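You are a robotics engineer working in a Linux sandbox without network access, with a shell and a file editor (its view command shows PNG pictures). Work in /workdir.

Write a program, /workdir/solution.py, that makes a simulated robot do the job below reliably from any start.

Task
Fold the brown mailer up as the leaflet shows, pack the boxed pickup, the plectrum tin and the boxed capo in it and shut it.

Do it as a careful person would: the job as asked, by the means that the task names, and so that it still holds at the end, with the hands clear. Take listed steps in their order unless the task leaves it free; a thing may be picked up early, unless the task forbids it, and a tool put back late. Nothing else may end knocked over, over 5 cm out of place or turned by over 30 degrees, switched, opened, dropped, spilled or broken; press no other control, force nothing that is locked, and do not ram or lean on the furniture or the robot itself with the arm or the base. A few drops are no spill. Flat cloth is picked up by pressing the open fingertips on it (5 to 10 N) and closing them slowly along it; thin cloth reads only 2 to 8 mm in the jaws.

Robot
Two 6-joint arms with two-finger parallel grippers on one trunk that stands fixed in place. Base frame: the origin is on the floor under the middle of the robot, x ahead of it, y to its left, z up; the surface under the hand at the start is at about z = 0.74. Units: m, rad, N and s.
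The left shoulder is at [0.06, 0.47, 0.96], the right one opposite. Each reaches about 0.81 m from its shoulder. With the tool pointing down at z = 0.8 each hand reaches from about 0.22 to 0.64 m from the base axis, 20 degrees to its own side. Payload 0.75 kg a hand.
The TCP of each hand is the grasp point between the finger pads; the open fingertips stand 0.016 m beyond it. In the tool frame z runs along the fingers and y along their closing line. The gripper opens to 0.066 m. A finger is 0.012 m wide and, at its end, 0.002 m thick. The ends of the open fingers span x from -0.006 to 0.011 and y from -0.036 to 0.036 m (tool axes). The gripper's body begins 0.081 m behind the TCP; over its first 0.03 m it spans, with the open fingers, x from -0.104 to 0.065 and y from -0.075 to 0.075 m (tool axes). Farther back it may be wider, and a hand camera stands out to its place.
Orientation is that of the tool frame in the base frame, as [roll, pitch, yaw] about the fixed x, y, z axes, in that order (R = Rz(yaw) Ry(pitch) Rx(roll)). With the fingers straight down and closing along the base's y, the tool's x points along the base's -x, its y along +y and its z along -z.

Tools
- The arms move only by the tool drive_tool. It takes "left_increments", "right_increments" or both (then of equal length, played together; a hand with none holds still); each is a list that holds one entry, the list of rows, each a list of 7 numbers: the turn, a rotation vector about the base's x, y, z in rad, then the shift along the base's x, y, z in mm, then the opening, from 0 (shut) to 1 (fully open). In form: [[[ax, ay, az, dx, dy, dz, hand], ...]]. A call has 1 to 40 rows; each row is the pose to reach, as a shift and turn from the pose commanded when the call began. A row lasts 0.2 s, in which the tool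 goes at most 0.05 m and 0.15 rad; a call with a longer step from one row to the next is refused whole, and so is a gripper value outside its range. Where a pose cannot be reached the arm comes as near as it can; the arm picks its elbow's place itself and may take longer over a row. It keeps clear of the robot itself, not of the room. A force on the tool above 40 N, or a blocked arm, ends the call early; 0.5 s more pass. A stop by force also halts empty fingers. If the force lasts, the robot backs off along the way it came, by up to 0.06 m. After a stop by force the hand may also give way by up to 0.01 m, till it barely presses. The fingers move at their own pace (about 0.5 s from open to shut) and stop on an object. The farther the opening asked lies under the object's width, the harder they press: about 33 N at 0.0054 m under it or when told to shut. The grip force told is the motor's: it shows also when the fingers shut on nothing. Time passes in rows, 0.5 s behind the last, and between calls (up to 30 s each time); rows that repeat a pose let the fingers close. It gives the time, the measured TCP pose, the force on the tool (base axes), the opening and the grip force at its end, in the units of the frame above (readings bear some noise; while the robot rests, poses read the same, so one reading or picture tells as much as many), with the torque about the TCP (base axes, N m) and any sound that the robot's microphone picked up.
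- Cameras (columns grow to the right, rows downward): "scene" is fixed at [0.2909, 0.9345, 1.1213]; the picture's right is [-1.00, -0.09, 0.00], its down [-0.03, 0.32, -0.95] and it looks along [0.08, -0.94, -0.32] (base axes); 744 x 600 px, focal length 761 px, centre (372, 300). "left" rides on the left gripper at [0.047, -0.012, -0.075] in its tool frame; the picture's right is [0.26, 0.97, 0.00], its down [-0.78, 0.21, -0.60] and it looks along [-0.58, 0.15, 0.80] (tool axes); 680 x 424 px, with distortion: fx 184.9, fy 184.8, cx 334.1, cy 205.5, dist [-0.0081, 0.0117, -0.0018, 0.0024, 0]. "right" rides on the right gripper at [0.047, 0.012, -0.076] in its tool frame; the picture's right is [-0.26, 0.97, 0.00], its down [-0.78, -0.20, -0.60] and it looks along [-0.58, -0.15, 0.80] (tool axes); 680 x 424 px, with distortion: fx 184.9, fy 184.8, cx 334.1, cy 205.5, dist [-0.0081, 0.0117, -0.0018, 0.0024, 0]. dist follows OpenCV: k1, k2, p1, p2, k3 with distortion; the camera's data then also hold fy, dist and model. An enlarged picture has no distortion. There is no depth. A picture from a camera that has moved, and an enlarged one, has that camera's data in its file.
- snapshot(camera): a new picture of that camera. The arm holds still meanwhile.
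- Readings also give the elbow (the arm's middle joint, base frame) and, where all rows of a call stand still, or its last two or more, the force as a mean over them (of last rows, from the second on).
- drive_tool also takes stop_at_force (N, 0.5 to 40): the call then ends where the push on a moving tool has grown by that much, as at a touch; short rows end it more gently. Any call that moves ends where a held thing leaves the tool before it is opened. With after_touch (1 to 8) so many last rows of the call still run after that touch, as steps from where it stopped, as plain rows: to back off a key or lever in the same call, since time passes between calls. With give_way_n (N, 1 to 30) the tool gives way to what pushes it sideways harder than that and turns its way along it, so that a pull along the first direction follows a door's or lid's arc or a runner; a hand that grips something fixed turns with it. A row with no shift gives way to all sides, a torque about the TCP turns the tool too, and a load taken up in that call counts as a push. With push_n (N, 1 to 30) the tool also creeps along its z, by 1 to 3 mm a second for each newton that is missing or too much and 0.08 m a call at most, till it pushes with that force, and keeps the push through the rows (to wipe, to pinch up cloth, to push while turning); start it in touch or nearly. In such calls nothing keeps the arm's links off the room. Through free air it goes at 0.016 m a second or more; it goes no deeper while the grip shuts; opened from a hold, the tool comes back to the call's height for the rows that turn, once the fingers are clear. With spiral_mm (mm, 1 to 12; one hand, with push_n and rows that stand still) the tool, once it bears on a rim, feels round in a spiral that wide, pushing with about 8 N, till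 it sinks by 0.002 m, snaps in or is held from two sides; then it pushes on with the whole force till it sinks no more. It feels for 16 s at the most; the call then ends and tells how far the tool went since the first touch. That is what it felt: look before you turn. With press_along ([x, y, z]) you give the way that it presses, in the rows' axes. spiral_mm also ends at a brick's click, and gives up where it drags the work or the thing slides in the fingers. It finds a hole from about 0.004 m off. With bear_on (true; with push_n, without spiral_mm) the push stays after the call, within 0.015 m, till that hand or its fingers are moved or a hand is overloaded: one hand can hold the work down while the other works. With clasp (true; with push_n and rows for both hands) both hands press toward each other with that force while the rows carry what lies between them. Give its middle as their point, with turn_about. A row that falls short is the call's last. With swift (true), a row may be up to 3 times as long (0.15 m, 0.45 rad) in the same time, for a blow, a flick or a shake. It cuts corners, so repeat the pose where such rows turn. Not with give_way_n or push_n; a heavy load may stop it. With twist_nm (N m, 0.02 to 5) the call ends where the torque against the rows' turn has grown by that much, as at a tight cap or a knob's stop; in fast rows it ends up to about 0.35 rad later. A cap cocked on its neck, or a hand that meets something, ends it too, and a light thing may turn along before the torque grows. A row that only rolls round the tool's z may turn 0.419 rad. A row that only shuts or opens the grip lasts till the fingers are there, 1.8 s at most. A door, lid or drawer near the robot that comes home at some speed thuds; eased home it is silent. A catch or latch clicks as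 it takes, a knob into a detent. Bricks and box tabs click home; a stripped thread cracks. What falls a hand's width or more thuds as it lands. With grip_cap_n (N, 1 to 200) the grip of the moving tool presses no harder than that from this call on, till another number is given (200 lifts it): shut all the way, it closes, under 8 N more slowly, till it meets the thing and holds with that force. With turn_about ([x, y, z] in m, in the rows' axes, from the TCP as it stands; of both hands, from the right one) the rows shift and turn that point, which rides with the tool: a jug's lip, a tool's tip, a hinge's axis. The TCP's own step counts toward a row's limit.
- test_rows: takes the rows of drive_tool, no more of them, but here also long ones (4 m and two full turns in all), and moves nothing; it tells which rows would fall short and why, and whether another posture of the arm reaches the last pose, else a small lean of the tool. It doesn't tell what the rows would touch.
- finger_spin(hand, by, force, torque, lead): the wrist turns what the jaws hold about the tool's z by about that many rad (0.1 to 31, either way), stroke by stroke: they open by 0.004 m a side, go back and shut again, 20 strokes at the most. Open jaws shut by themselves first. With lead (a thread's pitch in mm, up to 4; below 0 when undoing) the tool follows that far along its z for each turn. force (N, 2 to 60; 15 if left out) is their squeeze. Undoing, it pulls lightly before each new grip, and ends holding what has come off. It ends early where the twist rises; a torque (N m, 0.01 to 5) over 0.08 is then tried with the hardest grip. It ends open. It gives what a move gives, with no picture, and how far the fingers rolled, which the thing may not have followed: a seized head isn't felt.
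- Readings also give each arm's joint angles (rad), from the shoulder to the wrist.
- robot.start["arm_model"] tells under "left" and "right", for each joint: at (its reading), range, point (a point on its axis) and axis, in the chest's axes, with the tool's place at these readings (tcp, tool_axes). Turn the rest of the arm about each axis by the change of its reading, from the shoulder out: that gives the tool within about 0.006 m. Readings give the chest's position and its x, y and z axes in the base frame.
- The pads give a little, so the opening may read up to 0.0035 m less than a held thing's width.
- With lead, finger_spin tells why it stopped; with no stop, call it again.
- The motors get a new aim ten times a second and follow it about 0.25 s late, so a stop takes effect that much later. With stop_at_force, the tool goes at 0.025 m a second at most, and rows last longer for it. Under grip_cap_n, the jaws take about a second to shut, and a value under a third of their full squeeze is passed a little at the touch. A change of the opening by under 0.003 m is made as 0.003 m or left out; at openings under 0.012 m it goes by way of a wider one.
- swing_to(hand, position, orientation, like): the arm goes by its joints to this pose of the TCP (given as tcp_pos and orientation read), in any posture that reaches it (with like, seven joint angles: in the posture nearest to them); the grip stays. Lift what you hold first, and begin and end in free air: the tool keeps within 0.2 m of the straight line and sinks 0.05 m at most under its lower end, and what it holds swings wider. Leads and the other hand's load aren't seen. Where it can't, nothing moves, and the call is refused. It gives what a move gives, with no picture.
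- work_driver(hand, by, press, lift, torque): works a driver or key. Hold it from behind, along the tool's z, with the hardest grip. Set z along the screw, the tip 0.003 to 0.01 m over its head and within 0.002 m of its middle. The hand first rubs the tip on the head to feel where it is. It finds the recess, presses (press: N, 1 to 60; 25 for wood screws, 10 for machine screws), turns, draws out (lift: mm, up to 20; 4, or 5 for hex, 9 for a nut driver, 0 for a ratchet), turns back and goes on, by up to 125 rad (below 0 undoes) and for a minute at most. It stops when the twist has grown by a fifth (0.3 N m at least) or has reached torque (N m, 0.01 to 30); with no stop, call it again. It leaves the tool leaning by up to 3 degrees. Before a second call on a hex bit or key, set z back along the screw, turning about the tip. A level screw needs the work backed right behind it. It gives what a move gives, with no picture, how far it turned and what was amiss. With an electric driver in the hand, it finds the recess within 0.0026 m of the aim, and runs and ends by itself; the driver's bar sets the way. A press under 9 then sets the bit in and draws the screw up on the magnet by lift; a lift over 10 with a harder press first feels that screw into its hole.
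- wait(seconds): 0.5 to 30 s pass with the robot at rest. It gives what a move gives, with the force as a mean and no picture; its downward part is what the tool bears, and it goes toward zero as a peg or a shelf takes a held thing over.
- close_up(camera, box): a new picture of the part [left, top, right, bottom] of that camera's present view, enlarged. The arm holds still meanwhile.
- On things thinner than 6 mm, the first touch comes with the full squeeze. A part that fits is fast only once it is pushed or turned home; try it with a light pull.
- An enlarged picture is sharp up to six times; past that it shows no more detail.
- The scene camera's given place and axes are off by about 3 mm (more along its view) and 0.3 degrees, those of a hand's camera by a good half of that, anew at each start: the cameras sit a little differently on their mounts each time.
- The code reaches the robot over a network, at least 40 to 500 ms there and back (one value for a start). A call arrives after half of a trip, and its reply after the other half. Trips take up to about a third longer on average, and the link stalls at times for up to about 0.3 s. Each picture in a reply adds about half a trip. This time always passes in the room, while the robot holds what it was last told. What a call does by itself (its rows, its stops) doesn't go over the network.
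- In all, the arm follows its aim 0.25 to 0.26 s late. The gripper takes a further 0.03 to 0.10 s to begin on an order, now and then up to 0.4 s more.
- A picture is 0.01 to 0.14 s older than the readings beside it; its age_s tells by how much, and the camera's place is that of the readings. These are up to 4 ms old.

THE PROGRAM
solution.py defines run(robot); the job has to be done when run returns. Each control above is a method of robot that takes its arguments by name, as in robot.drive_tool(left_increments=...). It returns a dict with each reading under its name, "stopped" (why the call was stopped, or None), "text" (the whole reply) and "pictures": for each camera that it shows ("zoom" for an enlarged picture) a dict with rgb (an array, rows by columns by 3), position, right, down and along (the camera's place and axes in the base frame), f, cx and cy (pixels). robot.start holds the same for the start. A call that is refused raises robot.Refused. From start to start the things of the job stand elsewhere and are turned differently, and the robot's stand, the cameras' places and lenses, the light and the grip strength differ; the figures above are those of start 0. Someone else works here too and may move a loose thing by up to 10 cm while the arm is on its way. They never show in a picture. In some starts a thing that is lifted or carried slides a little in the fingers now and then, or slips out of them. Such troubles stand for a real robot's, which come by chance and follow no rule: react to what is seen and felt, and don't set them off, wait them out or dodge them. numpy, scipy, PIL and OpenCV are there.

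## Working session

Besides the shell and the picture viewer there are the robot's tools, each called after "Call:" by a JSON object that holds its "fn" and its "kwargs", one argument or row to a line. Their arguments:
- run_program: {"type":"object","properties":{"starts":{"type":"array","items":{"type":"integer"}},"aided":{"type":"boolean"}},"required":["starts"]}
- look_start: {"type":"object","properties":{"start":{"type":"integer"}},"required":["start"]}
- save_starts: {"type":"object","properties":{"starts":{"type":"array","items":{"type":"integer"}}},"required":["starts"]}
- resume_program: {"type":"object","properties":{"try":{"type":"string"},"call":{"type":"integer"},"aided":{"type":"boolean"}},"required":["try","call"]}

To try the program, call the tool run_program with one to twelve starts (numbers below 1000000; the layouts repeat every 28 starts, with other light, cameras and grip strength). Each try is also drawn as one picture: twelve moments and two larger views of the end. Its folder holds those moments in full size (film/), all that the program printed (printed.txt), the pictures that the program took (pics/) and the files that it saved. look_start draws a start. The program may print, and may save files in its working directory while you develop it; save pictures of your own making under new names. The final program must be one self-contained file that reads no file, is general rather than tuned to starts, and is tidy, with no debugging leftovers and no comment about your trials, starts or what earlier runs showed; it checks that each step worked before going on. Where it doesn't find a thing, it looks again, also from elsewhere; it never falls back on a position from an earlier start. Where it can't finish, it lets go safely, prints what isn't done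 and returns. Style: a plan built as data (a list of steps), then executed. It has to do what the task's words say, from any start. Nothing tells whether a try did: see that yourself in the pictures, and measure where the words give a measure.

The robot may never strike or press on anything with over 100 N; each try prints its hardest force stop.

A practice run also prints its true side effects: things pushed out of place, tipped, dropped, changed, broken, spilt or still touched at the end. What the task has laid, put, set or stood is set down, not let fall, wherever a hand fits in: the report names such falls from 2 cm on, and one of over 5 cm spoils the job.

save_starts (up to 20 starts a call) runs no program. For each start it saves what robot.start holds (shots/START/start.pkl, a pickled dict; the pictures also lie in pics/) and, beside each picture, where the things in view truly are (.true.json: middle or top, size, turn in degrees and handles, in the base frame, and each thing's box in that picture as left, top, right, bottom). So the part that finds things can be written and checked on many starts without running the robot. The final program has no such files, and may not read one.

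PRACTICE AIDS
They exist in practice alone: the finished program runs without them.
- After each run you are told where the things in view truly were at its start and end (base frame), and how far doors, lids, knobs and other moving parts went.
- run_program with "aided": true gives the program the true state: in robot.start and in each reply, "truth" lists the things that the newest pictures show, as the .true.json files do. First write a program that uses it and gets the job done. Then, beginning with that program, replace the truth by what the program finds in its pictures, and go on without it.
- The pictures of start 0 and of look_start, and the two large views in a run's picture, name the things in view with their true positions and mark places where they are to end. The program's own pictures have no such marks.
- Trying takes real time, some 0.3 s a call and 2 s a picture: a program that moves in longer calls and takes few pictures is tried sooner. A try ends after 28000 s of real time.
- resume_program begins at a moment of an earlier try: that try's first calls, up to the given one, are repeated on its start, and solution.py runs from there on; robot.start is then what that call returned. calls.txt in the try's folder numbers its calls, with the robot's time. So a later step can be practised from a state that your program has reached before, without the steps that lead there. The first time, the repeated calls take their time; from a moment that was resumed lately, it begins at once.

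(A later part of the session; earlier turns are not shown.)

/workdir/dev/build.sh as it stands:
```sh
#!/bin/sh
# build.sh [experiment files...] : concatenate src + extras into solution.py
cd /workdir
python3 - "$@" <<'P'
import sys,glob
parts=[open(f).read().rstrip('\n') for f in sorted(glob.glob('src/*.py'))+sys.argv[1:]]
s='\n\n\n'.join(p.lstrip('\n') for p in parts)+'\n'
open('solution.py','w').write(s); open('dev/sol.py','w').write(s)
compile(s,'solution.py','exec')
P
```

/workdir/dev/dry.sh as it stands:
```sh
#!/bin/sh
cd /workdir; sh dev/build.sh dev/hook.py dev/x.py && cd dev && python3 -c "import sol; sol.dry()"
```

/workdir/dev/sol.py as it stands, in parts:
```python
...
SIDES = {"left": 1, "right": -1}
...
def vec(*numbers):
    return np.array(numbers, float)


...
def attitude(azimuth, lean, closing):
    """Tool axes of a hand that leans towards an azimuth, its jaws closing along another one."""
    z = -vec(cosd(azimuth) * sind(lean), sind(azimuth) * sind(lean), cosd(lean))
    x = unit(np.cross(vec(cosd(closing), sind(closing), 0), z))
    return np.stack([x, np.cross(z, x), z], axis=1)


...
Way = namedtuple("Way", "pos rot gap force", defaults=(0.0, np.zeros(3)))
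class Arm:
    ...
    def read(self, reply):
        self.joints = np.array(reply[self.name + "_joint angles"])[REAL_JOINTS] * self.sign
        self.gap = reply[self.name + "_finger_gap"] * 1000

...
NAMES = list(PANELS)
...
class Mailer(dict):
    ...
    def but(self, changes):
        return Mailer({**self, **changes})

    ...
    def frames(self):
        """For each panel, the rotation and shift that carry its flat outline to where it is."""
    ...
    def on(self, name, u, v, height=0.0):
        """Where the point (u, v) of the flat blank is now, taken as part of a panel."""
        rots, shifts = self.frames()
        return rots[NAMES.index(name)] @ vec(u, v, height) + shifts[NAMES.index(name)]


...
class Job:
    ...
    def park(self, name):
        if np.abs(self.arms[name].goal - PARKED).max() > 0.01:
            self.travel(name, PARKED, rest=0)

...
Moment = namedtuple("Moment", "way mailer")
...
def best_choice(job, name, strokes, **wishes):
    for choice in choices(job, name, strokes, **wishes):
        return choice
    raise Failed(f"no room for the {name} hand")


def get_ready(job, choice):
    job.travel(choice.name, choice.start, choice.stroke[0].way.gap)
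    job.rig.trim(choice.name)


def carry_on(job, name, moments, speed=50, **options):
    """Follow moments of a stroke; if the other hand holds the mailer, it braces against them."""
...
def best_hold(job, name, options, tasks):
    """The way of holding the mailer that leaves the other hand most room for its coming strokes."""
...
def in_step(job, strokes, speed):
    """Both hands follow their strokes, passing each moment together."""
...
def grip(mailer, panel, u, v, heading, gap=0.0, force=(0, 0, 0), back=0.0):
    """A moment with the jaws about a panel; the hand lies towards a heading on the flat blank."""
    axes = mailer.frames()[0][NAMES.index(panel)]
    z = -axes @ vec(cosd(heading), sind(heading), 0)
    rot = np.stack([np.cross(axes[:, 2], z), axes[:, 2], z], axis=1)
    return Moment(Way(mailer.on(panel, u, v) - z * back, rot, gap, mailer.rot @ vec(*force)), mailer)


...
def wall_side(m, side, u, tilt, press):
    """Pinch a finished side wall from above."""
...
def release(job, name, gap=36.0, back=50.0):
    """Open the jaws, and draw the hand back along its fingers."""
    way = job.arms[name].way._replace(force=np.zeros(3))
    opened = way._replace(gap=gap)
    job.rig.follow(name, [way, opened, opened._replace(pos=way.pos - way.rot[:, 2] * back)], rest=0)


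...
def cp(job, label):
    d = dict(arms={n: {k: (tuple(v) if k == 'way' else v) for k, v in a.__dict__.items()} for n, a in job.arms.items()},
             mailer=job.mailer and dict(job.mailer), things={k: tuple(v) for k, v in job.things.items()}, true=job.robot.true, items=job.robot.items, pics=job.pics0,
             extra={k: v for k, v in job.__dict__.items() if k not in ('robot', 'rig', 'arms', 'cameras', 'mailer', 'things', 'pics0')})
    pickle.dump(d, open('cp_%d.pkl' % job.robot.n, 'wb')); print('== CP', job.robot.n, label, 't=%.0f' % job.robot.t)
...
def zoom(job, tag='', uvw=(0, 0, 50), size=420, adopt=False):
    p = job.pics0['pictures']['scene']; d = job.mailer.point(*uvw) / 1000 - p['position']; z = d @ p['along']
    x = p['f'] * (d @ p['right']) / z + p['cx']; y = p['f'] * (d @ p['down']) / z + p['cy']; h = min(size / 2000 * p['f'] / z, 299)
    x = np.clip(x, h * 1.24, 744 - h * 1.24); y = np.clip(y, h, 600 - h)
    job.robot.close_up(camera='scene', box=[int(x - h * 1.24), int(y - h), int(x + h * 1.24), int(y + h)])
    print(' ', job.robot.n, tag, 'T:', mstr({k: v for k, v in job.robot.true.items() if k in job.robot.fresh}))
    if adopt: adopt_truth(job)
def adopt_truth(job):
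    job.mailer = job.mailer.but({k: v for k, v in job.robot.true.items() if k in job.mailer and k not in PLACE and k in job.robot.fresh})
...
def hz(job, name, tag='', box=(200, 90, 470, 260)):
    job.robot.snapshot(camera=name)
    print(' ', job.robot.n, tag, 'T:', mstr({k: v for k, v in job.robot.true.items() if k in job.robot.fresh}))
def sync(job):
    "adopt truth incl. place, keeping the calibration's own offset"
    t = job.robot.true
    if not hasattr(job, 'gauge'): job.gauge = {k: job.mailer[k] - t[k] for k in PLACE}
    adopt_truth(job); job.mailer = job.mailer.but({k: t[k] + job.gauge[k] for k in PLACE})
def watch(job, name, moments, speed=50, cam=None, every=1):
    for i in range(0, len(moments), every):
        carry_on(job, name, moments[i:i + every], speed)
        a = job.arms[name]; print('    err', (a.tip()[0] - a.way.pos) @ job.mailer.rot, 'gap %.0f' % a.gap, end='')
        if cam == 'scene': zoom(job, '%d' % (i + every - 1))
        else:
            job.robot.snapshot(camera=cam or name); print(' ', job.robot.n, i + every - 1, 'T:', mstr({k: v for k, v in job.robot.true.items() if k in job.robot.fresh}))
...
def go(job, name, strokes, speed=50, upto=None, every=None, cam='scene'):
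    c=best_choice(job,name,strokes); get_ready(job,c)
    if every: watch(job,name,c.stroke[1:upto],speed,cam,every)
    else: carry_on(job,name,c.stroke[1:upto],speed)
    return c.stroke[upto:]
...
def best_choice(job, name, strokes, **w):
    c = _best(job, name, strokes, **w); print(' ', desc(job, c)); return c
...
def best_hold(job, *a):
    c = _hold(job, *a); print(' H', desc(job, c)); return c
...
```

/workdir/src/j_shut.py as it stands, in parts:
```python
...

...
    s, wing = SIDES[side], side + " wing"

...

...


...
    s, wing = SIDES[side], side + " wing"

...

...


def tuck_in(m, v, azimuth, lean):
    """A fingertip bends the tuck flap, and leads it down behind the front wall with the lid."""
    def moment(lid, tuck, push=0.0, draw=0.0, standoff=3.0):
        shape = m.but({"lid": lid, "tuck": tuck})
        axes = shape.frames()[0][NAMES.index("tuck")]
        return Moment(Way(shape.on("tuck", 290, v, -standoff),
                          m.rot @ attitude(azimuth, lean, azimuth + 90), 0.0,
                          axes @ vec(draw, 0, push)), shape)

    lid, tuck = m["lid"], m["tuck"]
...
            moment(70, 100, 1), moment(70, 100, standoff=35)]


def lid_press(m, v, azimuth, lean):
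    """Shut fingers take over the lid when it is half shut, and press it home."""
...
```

```bash
cd /workdir
python3 - <<'E'
s=open('src/j_shut.py').read()
a=s.index('def wing_roll'); b=s.index('def tuck_in')
s=s[:a]+'''def wing_fold(m, side, slant, peak):
    """Pinch a wing and turn it in, leaning the lid back so that it passes over the side wall."""
    s, wing = SIDES[side], side + " wing"

    def moment(angle, lid, gap=0.0, back=0.0):
        return grip(m.but({wing: angle, "lid": lid}), wing, 200, 119 * s, s * slant, gap, back=back)

    start, lid, rest = m[wing], m["lid"], peak / 2
    return ([moment(start, lid, 40, 55), moment(start, lid, 40), moment(start, lid)]
            + [moment(angle, -6) for angle in np.linspace(start, peak, 5)[1:]]
            + [moment((peak + rest) / 2, -3), moment(rest, 0), moment(rest, 0, 26),
               moment(rest, 0, 26, 55)])


def wing_in(m, side, azimuth, lean):
    """With its twin on the other side: push a wing in, and lead it into the box with the lid."""
    s, wing = SIDES[side], side + " wing"

    def moment(lid, share, push=0.0, draw=0.0, standoff=3.0):
        shape = m.but({"lid": lid, **{f"{each} wing": m[f"{each} wing"] * (1 - share) + 102 * share
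                                      for each in SIDES}})
        axes = shape.frames()[0][NAMES.index(wing)]
        return Moment(Way(shape.on(wing, 212, 128 * s, -standoff),
                          m.rot @ attitude(azimuth * s, lean, azimuth * s + 90), 0.0,
                          axes @ vec(-draw / 2, draw * s, push)), shape)

    lid = m["lid"]
    return [moment(lid, 0, standoff=30), moment(lid, 0, standoff=5), moment(lid, 0.35, 0.8),
            moment(lid, 0.7, 1.6), moment(lid + 2, 1, 2.4), moment(18, 1, 2.4, 1),
            moment(34, 1, 2.4, 1), moment(50, 1, 2.4, 1), moment(50, 0.7),
            moment(50, 0.7, standoff=30)]


'''+s[b:]
s=s.replace('''    return [moment(lid, tuck, standoff=30), moment(lid, tuck), moment(lid + 3, 75, 1.3),
            moment(lid + 6, 95, 2.7), moment(lid + 9, 112, 4, 1), moment(25, 116, 4, 1.8),
            moment(42, 116, 4, 1.8), moment(55, 116, 4, 1), moment(68, 112, 3.5),
            moment(70, 100, 1), moment(70, 100, standoff=35)]''','''    return [moment(lid, tuck, standoff=30), moment(lid, tuck), moment(lid + 1, 75, 1.3),
            moment(lid + 2, 95, 2.7), moment(lid + 3, 114, 4),
            moment(57, 116, 4, 1), moment(68, 112, 3.5),
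            moment(70, 100, 1), moment(70, 100, standoff=35)]''')
s=s.replace('''    return [moment(42, standoff=35), moment(42), moment(55, 1.5), moment(68, 2.5), moment(70, 2.5),
            moment(80, 3.5), moment(91, 5), moment(91), moment(91, standoff=45)]''','''    lid = m["lid"]
    return [moment(lid, standoff=35), moment(lid), moment(57, 3), moment(68, 4), moment(70, 4),
            moment(80, 5), moment(91, 7), moment(91), moment(91, standoff=45)]''')
open('src/j_shut.py','w').write(s)
E
cat > dev/x.py <<'E'
RESUME = ('069_start2',286)
def hold_side(job,name,*tasks):
    c=best_hold(job,name,[wall_side(job.mailer,name,u,t,8) for u,t in ((-10,25),(-20,15),(0,35))],tasks); get_ready(job,c); carry_on(job,name,c.stroke[1:],40)
def wings(m,side): return [wing_fold(m,side,sl,100) for sl in (45,55,35)]
def both(job,strokes):
    a=best_choice(job,'right',strokes['right']); get_ready(job,a)
    b=best_choice(job,'left',strokes['left'],others=a.swept); get_ready(job,b); return a.stroke,b.stroke
def experiment(job):
    job.mailer=job.mailer.but({'tuck':55})
    for side in ('right','left'):
        if side=='left':
            release(job,'left'); job.park('left'); hold_side(job,'right',wings(job.mailer,'left'))
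        rest=go(job,side,wings(job.mailer,side),45,upto=7); zoom(job,'peak',(0,0,110),500); carry_on(job,side,rest); hz(job,side); adopt_truth(job); job.park(side); cp(job,'wing')
    release(job,'right'); job.park('right'); zoom(job,'wings',(0,0,110),500); sync(job); cp(job,'ready')
    a,b=both(job,{n:[wing_in(job.mailer,n,az,l) for l in (55,45,65) for az in (75,90)] for n in SIDES})
    for i,j in ((1,5),(5,7),(7,8),(8,10)): in_step(job,{'right':a[i:j],'left':b[i:j]},30); hz(job,'right'); zoom(job,'',(0,0,110),500)
    for n in SIDES: job.park(n)
    zoom(job,'wings in',(0,0,110),500); sync(job); cp(job,'half')
    if job.mailer['lid']<25: return
    a=best_choice(job,'right',[tuck_in(job.mailer,v,az,l) for v in (-20,-40) for l in (50,40) for az in (-150,-130,-170)]); get_ready(job,a)
    watch(job,'right',a.stroke[1:5],35,'scene',2)
    b=best_choice(job,'left',[lid_press(job.mailer,v,az,l) for v in (35,50) for l in (20,35) for az in (90,60,120)]); get_ready(job,b)
    carry_on(job,'left',b.stroke[1:2],35); in_step(job,{'right':a.stroke[5:8],'left':b.stroke[2:5]},25); zoom(job,'in')
    carry_on(job,'right',a.stroke[8:]); job.park('right'); zoom(job,'left alone'); carry_on(job,'left',b.stroke[5:7],25,rest=3); zoom(job,'pressed'); cp(job,'pressed')
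    carry_on(job,'left',b.stroke[7:],25); zoom(job,'free')
E
sh dev/dry.sh | grep -v via | cut -c1-170 | tail -22
```

```text
  right 4 at [  59. -119.  140.] lean 35 az -94 close 179 cam [ 0.  -0.8 -0.6] q345 [ 0.7  0.9 -1.5]
== wing t=24 front=89 back=89 tuck=55 LFE=90 LBE=90 LO=90 LT=94 LI=86 RFE=90 RBE=90 RW=50 RO=90 RT=78 RI=101 x=368 y=-40
 H right 4 at [-10. -95.  42.] lean 25 az 180 close -90 cam [ 0.9 -0.   0.4] q345 [-0.6  0.7 -1.7]
  left 4 at [ 63. 119. 140.] lean 35 az 89 close -0 cam [-0.   0.8 -0.6] q345 [-0.7  0.9  1.3]
== wing t=84 front=89 back=89 tuck=55 LFE=90 LBE=90 LW=50 LO=90 LT=94 LI=86 RFE=90 RBE=90 RW=50 RO=90 RT=78 RI=101 x=368 y=-40
== ready t=102 front=89 back=89 tuck=55 LFE=90 LBE=90 LW=50 LO=90 LT=94 LI=86 RFE=90 RBE=90 RW=50 RO=90 RT=78 RI=101 x=368 y=-40
  right 15 at [  26. -105.  152.] lean 55 az -75 close 15 cam [-0.1  0.6  0.8] q345 [1.1 1.2 1. ]
  left 15 at [ 26. 105. 152.] lean 55 az 75 close 165 cam [-0.1 -0.6  0.8] q345 [-1.2  1.1 -1.1]
== half t=151 front=89 back=89 lid=50 tuck=55 LFE=90 LBE=90 LW=86 LO=90 LT=94 LI=86 RFE=90 RBE=90 RW=86 RO=90 RT=78 RI=101 x=368 y=-40
  right 14 at [-63. -20. 129.] lean 40 az -150 close 120 cam [-0.7 -0.4 -0.6] q345 [-0.9  0.6  1.4]
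  left 13 at [ -2.  35. 119.] lean 35 az 90 close 180 cam [-0.  -0.8  0.6] q345 [-0.7  0.8 -2. ]
== pressed t=196 front=89 back=89 lid=91 tuck=105 LFE=90 LBE=90 LW=86 LO=90 LT=94 LI=86 RFE=90 RBE=90 RW=86 RO=90 RT=78 RI=101 x=368 y=-40
cpu 2 s, robot 201 s
```

Call:
{"fn": "resume_program", "kwargs": {
  "try": "069_start2",
  "call": 286,
  "aided": true
}}

```text
start 2: the program ran to its end; ended at 1031 s after 58 calls; force stops 0; side effects: wj order board was pushed out of place; picture: runs/070_start2/film.png
truly, at the start (base frame, m): brown mailer middle [0.307, 0.152, 0.741], turned -79.0 degrees; boxed pickup middle [0.437, -0.263, 0.758], turned -101.0 degrees; brown mailer inside top [0.311, 0.153, 0.743], turned -79.0 degrees; plectrum tin middle [0.358, -0.243, 0.756], turned -110.0 degrees; boxed capo middle [0.282, -0.224, 0.756], turned -99.0 degrees; brown mailer back wall middle [0.402, 0.17, 0.741], turned to -0.0 degrees (shut 90.0, open 0.0); brown mailer right outer wall middle [0.331, 0.021, 0.741], turned to 0.0 degrees (shut 90.0, open 0.0); brown mailer right back ear middle [0.423, 0.049, 0.741], turned to 0.0 degrees (shut 90.0, open 0.0); brown mailer right wall top middle [0.338, -0.018, 0.741], turned to 0.0 degrees (shut 90.0, open 0.0); brown mailer front wall middle [0.212, 0.135, 0.741], turned to 0.0 degrees (shut 90.0, open 0.0); brown mailer right front ear middle [0.235, 0.014, 0.741], turned to -0.0 degrees (shut 90.0, open 0.0); brown mailer right inner wall middle [0.345, -0.055, 0.741], turned to 0.0 degrees (shut 90.0, open 0.0); brown mailer lid middle [0.496, 0.188, 0.741], turned to -0.0 degrees (shut 90.0, open 0.0); brown mailer right lid wing middle [0.517, 0.076, 0.741], turned to 0.0 degrees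 (shut 90.0, open 0.0); brown mailer left outer wall middle [0.282, 0.284, 0.741], turned to 0.0 degrees (shut 90.0, open 0.0); brown mailer left back ear middle [0.378, 0.29, 0.741], turned to 0.0 degrees (shut 90.0, open 0.0)
truly, at the end (base frame, m): brown mailer middle [0.393, -0.072, 0.741], turned -103.0 degrees; boxed pickup middle [0.39, -0.121, 0.753], turned 169.0 degrees; brown mailer inside top [0.397, -0.073, 0.743], turned -103.0 degrees; plectrum tin middle [0.411, -0.028, 0.751], turned 167.0 degrees; boxed capo middle [0.402, -0.076, 0.751], turned 167.0 degrees; brown mailer left wall top middle [0.414, 0.021, 0.812], turned to 93.0 degrees (shut 90.0, open 0.0); brown mailer left lid wing middle [0.454, 0.019, 0.872], turned to 56.0 degrees (shut 90.0, open 0.0); brown mailer left inner wall middle [0.413, 0.017, 0.777], turned to 86.4 degrees (shut 90.0, open 0.0); brown mailer left outer wall middle [0.415, 0.024, 0.777], turned to 89.6 degrees (shut 90.0, open 0.0); brown mailer front wall middle [0.333, -0.058, 0.777], turned to 89.5 degrees (shut 90.0, open 0.0); brown mailer left back ear middle [0.447, 0.013, 0.776], turned to 89.5 degrees (shut 90.0, open 0.0); brown mailer lid middle [0.453, -0.085, 0.872], turned to 1.6 degrees (shut 90.0, open 0.0); brown mailer tuck flap middle [0.426, -0.079, 0.951], turned to 53.6 degrees (shut 90.0, open 0.0); brown mailer back wall middle [0.453, -0.085, 0.777], turned to 89.6 degrees (shut 90.0, open 0.0); brown mailer right wall top middle [0.372, -0.165, 0.813], turned to 77.7 degrees (shut 90.0, open 0.0); brown mailer right front ear middle [0.339, -0.157, 0.776], turned to 89.6 degrees (shut 90.0, open 0.0)
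truly, parts that move: brown mailer back wall turns from 90 (shut) to 0 (open) degrees: -0 at the start, -0 to 89.7 on the way, 89.6 at the end; brown mailer right outer wall turns from 90 (shut) to 0 (open) degrees: 0 at the start, 0 to 90.1 on the way, 89.7 at the end; brown mailer right back ear turns from 90 (shut) to 0 (open) degrees: 0 at the start, 0 to 89.6 on the way, 89.6 at the end; brown mailer right wall top turns from 90 (shut) to 0 (open) degrees: 0 at the start, 0 to 78.5 on the way, 77.7 at the end; brown mailer front wall turns from 90 (shut) to 0 (open) degrees: 0 at the start, 0 to 89.5 on the way, 89.5 at the end; brown mailer right front ear turns from 90 (shut) to 0 (open) degrees: -0 at the start, -0 to 89.6 on the way, 89.6 at the end; brown mailer right inner wall turns from 90 (shut) to 0 (open) degrees: 0 at the start, 0 to 101.7 on the way, 101.6 at the end; brown mailer lid turns from 90 (shut) to 0 (open) degrees: -0 at the start, -5.7 to 11.9 on the way, 1.6 at the end
0 LT=94 LI=86 tuck=55
  292  T: x=372 y=-42 back=89 RT=78 front=89 RW=50 LO=90 LBE=90 LT=94 LFE=90 LI=86 tuck=55
== CP 293 wing t=916
 H right 4 at [-10. -95.  42.] lean 25 az 180 close -90 cam [ 0.9 -0.   0.4] q345 [-0.6  0.7 -1.7]
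  left 4 at [ 64. 119. 140.] lean 35 az 89 close 0 cam [-0.   0.8 -0.6] q345 [-0.7  0.9  1.3]
  301 peak T: x=372 y=-44 RO=90 RT=78 front=89 RI=102 lid=-4 RW=49 LBE=90 LT=93 LI=86 LW=99 tuck=55
  303  T: x=373 y=-44 back=89 RO=90 RBE=90 RT=78 front=89 RFE=90 RI=102 RW=49 LT=93 LW=50 tuck=55
== CP 304 wing t=956
  307 wings T: x=373 y=-44
== CP 307 ready t=966
  right 15 at [  28. -105.  153.] lean 55 az -75 close 15 cam [-0.1  0.6  0.8] q345 [1.1 1.2 1. ]
  left 15 at [ 28. 105. 153.] lean 55 az 75 close 165 cam [-0.1 -0.6  0.8] q345 [-1.2  1.1 -1.1]
  313  T: x=373 y=-44 RO=90 RBE=90 RT=78 RI=102 lid=-2 RW=102 LO=90 LT=93 LI=86 LW=106 tuck=55
  314  T: x=373 y=-44 RO=90 RBE=90 RT=78 RI=102 lid=-2 RW=102 LO=90 LT=93 LI=86 LW=106 tuck=55
  316  T: x=374 y=-43 RO=90 RBE=90 RT=78 RFE=90 RI=102 RW=80 LO=90 LT=93 LFE=90 LI=86 LW=85
  317  T: x=374 y=-43 RO=90 RBE=90 RT=78 RFE=90 RI=102 RW=79 LO=90 LT=93 LFE=90 LI=86 LW=85
  319  T: x=375 y=-43 RO=90 RT=78 RFE=90 RI=102 RW=54 LO=90 LBE=90 LT=93 LFE=90 LI=86 LW=56
  320  T: x=375 y=-43 RO=90 RT=78 RFE=90 RI=102 RW=54 LO=90 LBE=90 LT=93 LFE=90 LI=86 LW=56
  322  T: x=375 y=-43 RO=90 RT=78 RFE=90 RI=102 RW=54 LO=90 LBE=90 LT=93 LFE=90 LI=86 LW=56
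  323  T: x=375 y=-43 RO=90 RT=78 RFE=90 RI=102 RW=54 LO=90 LBE=90 LT=93 LFE=90 LI=86 LW=56
  326 wings in T: x=380 y=-43
== CP 326 half t=997
  right 14 at [-61. -20. 130.] lean 40 az -150 close 120 cam [-0.7 -0.4 -0.6] q345 [-0.8  0.6  1.3]
    err [ 2.9 -1.3 -0.5] gap 0  330 1 T: x=380 y=-43 RO=90 RBE=90 RT=78 front=89 RFE=90 RI=102 RW=54 LT=93 LFE=90 tuck=55
    err [ 15.  -10.9  -0.6] gap 0  332 3 T: x=380 y=-43 back=90 RO=90 RBE=90 RT=78 front=89 RFE=90 RI=102 RW=54 LT=93 tuck=55
  left 13 at [ -1.  35. 119.] lean 35 az 90 close 180 cam [-0.  -0.8  0.6] q345 [-0.7  0.8 -2. ]
  337 in T: x=389 y=-70 yaw=-10 RT=78 front=90 RFE=90 RI=102 LO=90 LBE=90 LT=93 LFE=90 LI=86 LW=56
  340 left alone T: x=389 y=-70 yaw=-11 back=90 RT=78 front=90 lid=2 LO=90 LBE=90 LT=93 LFE=90 LI=86 LW=54 tuck=54
  342 pressed T: x=393 y=-72 yaw=-13 z=4 tilt=3 back=89 RT=78 front=90 lid=12 LO=90 LBE=90 LT=93 LFE=90 LI=86 LW=62 tuck=54
== CP 342 pressed t=1028
  344 free T: x=393 y=-72 yaw=-13 back=90 RT=78 front=90 lid=2 LO=90 LBE=90 LT=93 LFE=90 LI=86 LW=56 tuck=54
```

```bash
cd /workdir; ls; ls src dev; wc -l src/*.py dev/*.py
```

```text
dev
pics
runs
shots
solution.py
src
start0
dev:
build.sh
cal.py
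cal2.py
dry.sh
e1.py
e2.py
e3.py
e4.py
fing.py
fr.py
fr2.py
ft.py
hook.py
kin.py
lay.py
layouts.pkl
leaf.png
lib0.py
m.png
model.py
mont.py
mos.py
mosaic.png
p.sh
r.png
rect.py
sheet.py
sheet0.png
sheet12.png
sheet24.png
sol.py
t1.py
t2.py
t3.py
t4.py
t5.py
t6.py
top.py
x.py
x_box.py
x_ear.py
x_ear2.py
x_full.py
x_law.py
x_walls.py

src:
a_core.py
b_model.py
c_vision.py
d_room.py
f_job.py
g_stroke.py
h_fold.py
i_pack.py
j_shut.py
   283 src/a_core.py
    89 src/b_model.py
   249 src/c_vision.py
   120 src/d_room.py
    98 src/f_job.py
   212 src/g_stroke.py
   193 src/h_fold.py
    24 src/i_pack.py
    75 src/j_shut.py
    48 dev/cal.py
    24 dev/cal2.py
    20 dev/e1.py
    16 dev/e2.py
    29 dev/e3.py
    24 dev/e4.py
    14 dev/fing.py
    21 dev/fr.py
    10 dev/fr2.py
    20 dev/ft.py
   155 dev/hook.py
    29 dev/kin.py
    25 dev/lay.py
    71 dev/lib0.py
    21 dev/model.py
    11 dev/mont.py
    10 dev/mos.py
    44 dev/rect.py
    18 dev/sheet.py
  1541 dev/sol.py
    21 dev/t1.py
    32 dev/t2.py
    15 dev/t3.py
    11 dev/t4.py
     7 dev/t5.py
    12 dev/t6.py
    18 dev/top.py
    25 dev/x.py
    41 dev/x_box.py
    40 dev/x_ear.py
    50 dev/x_ear2.py
    50 dev/x_full.py
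    45 dev/x_law.py
    29 dev/x_walls.py
  3890 total
```

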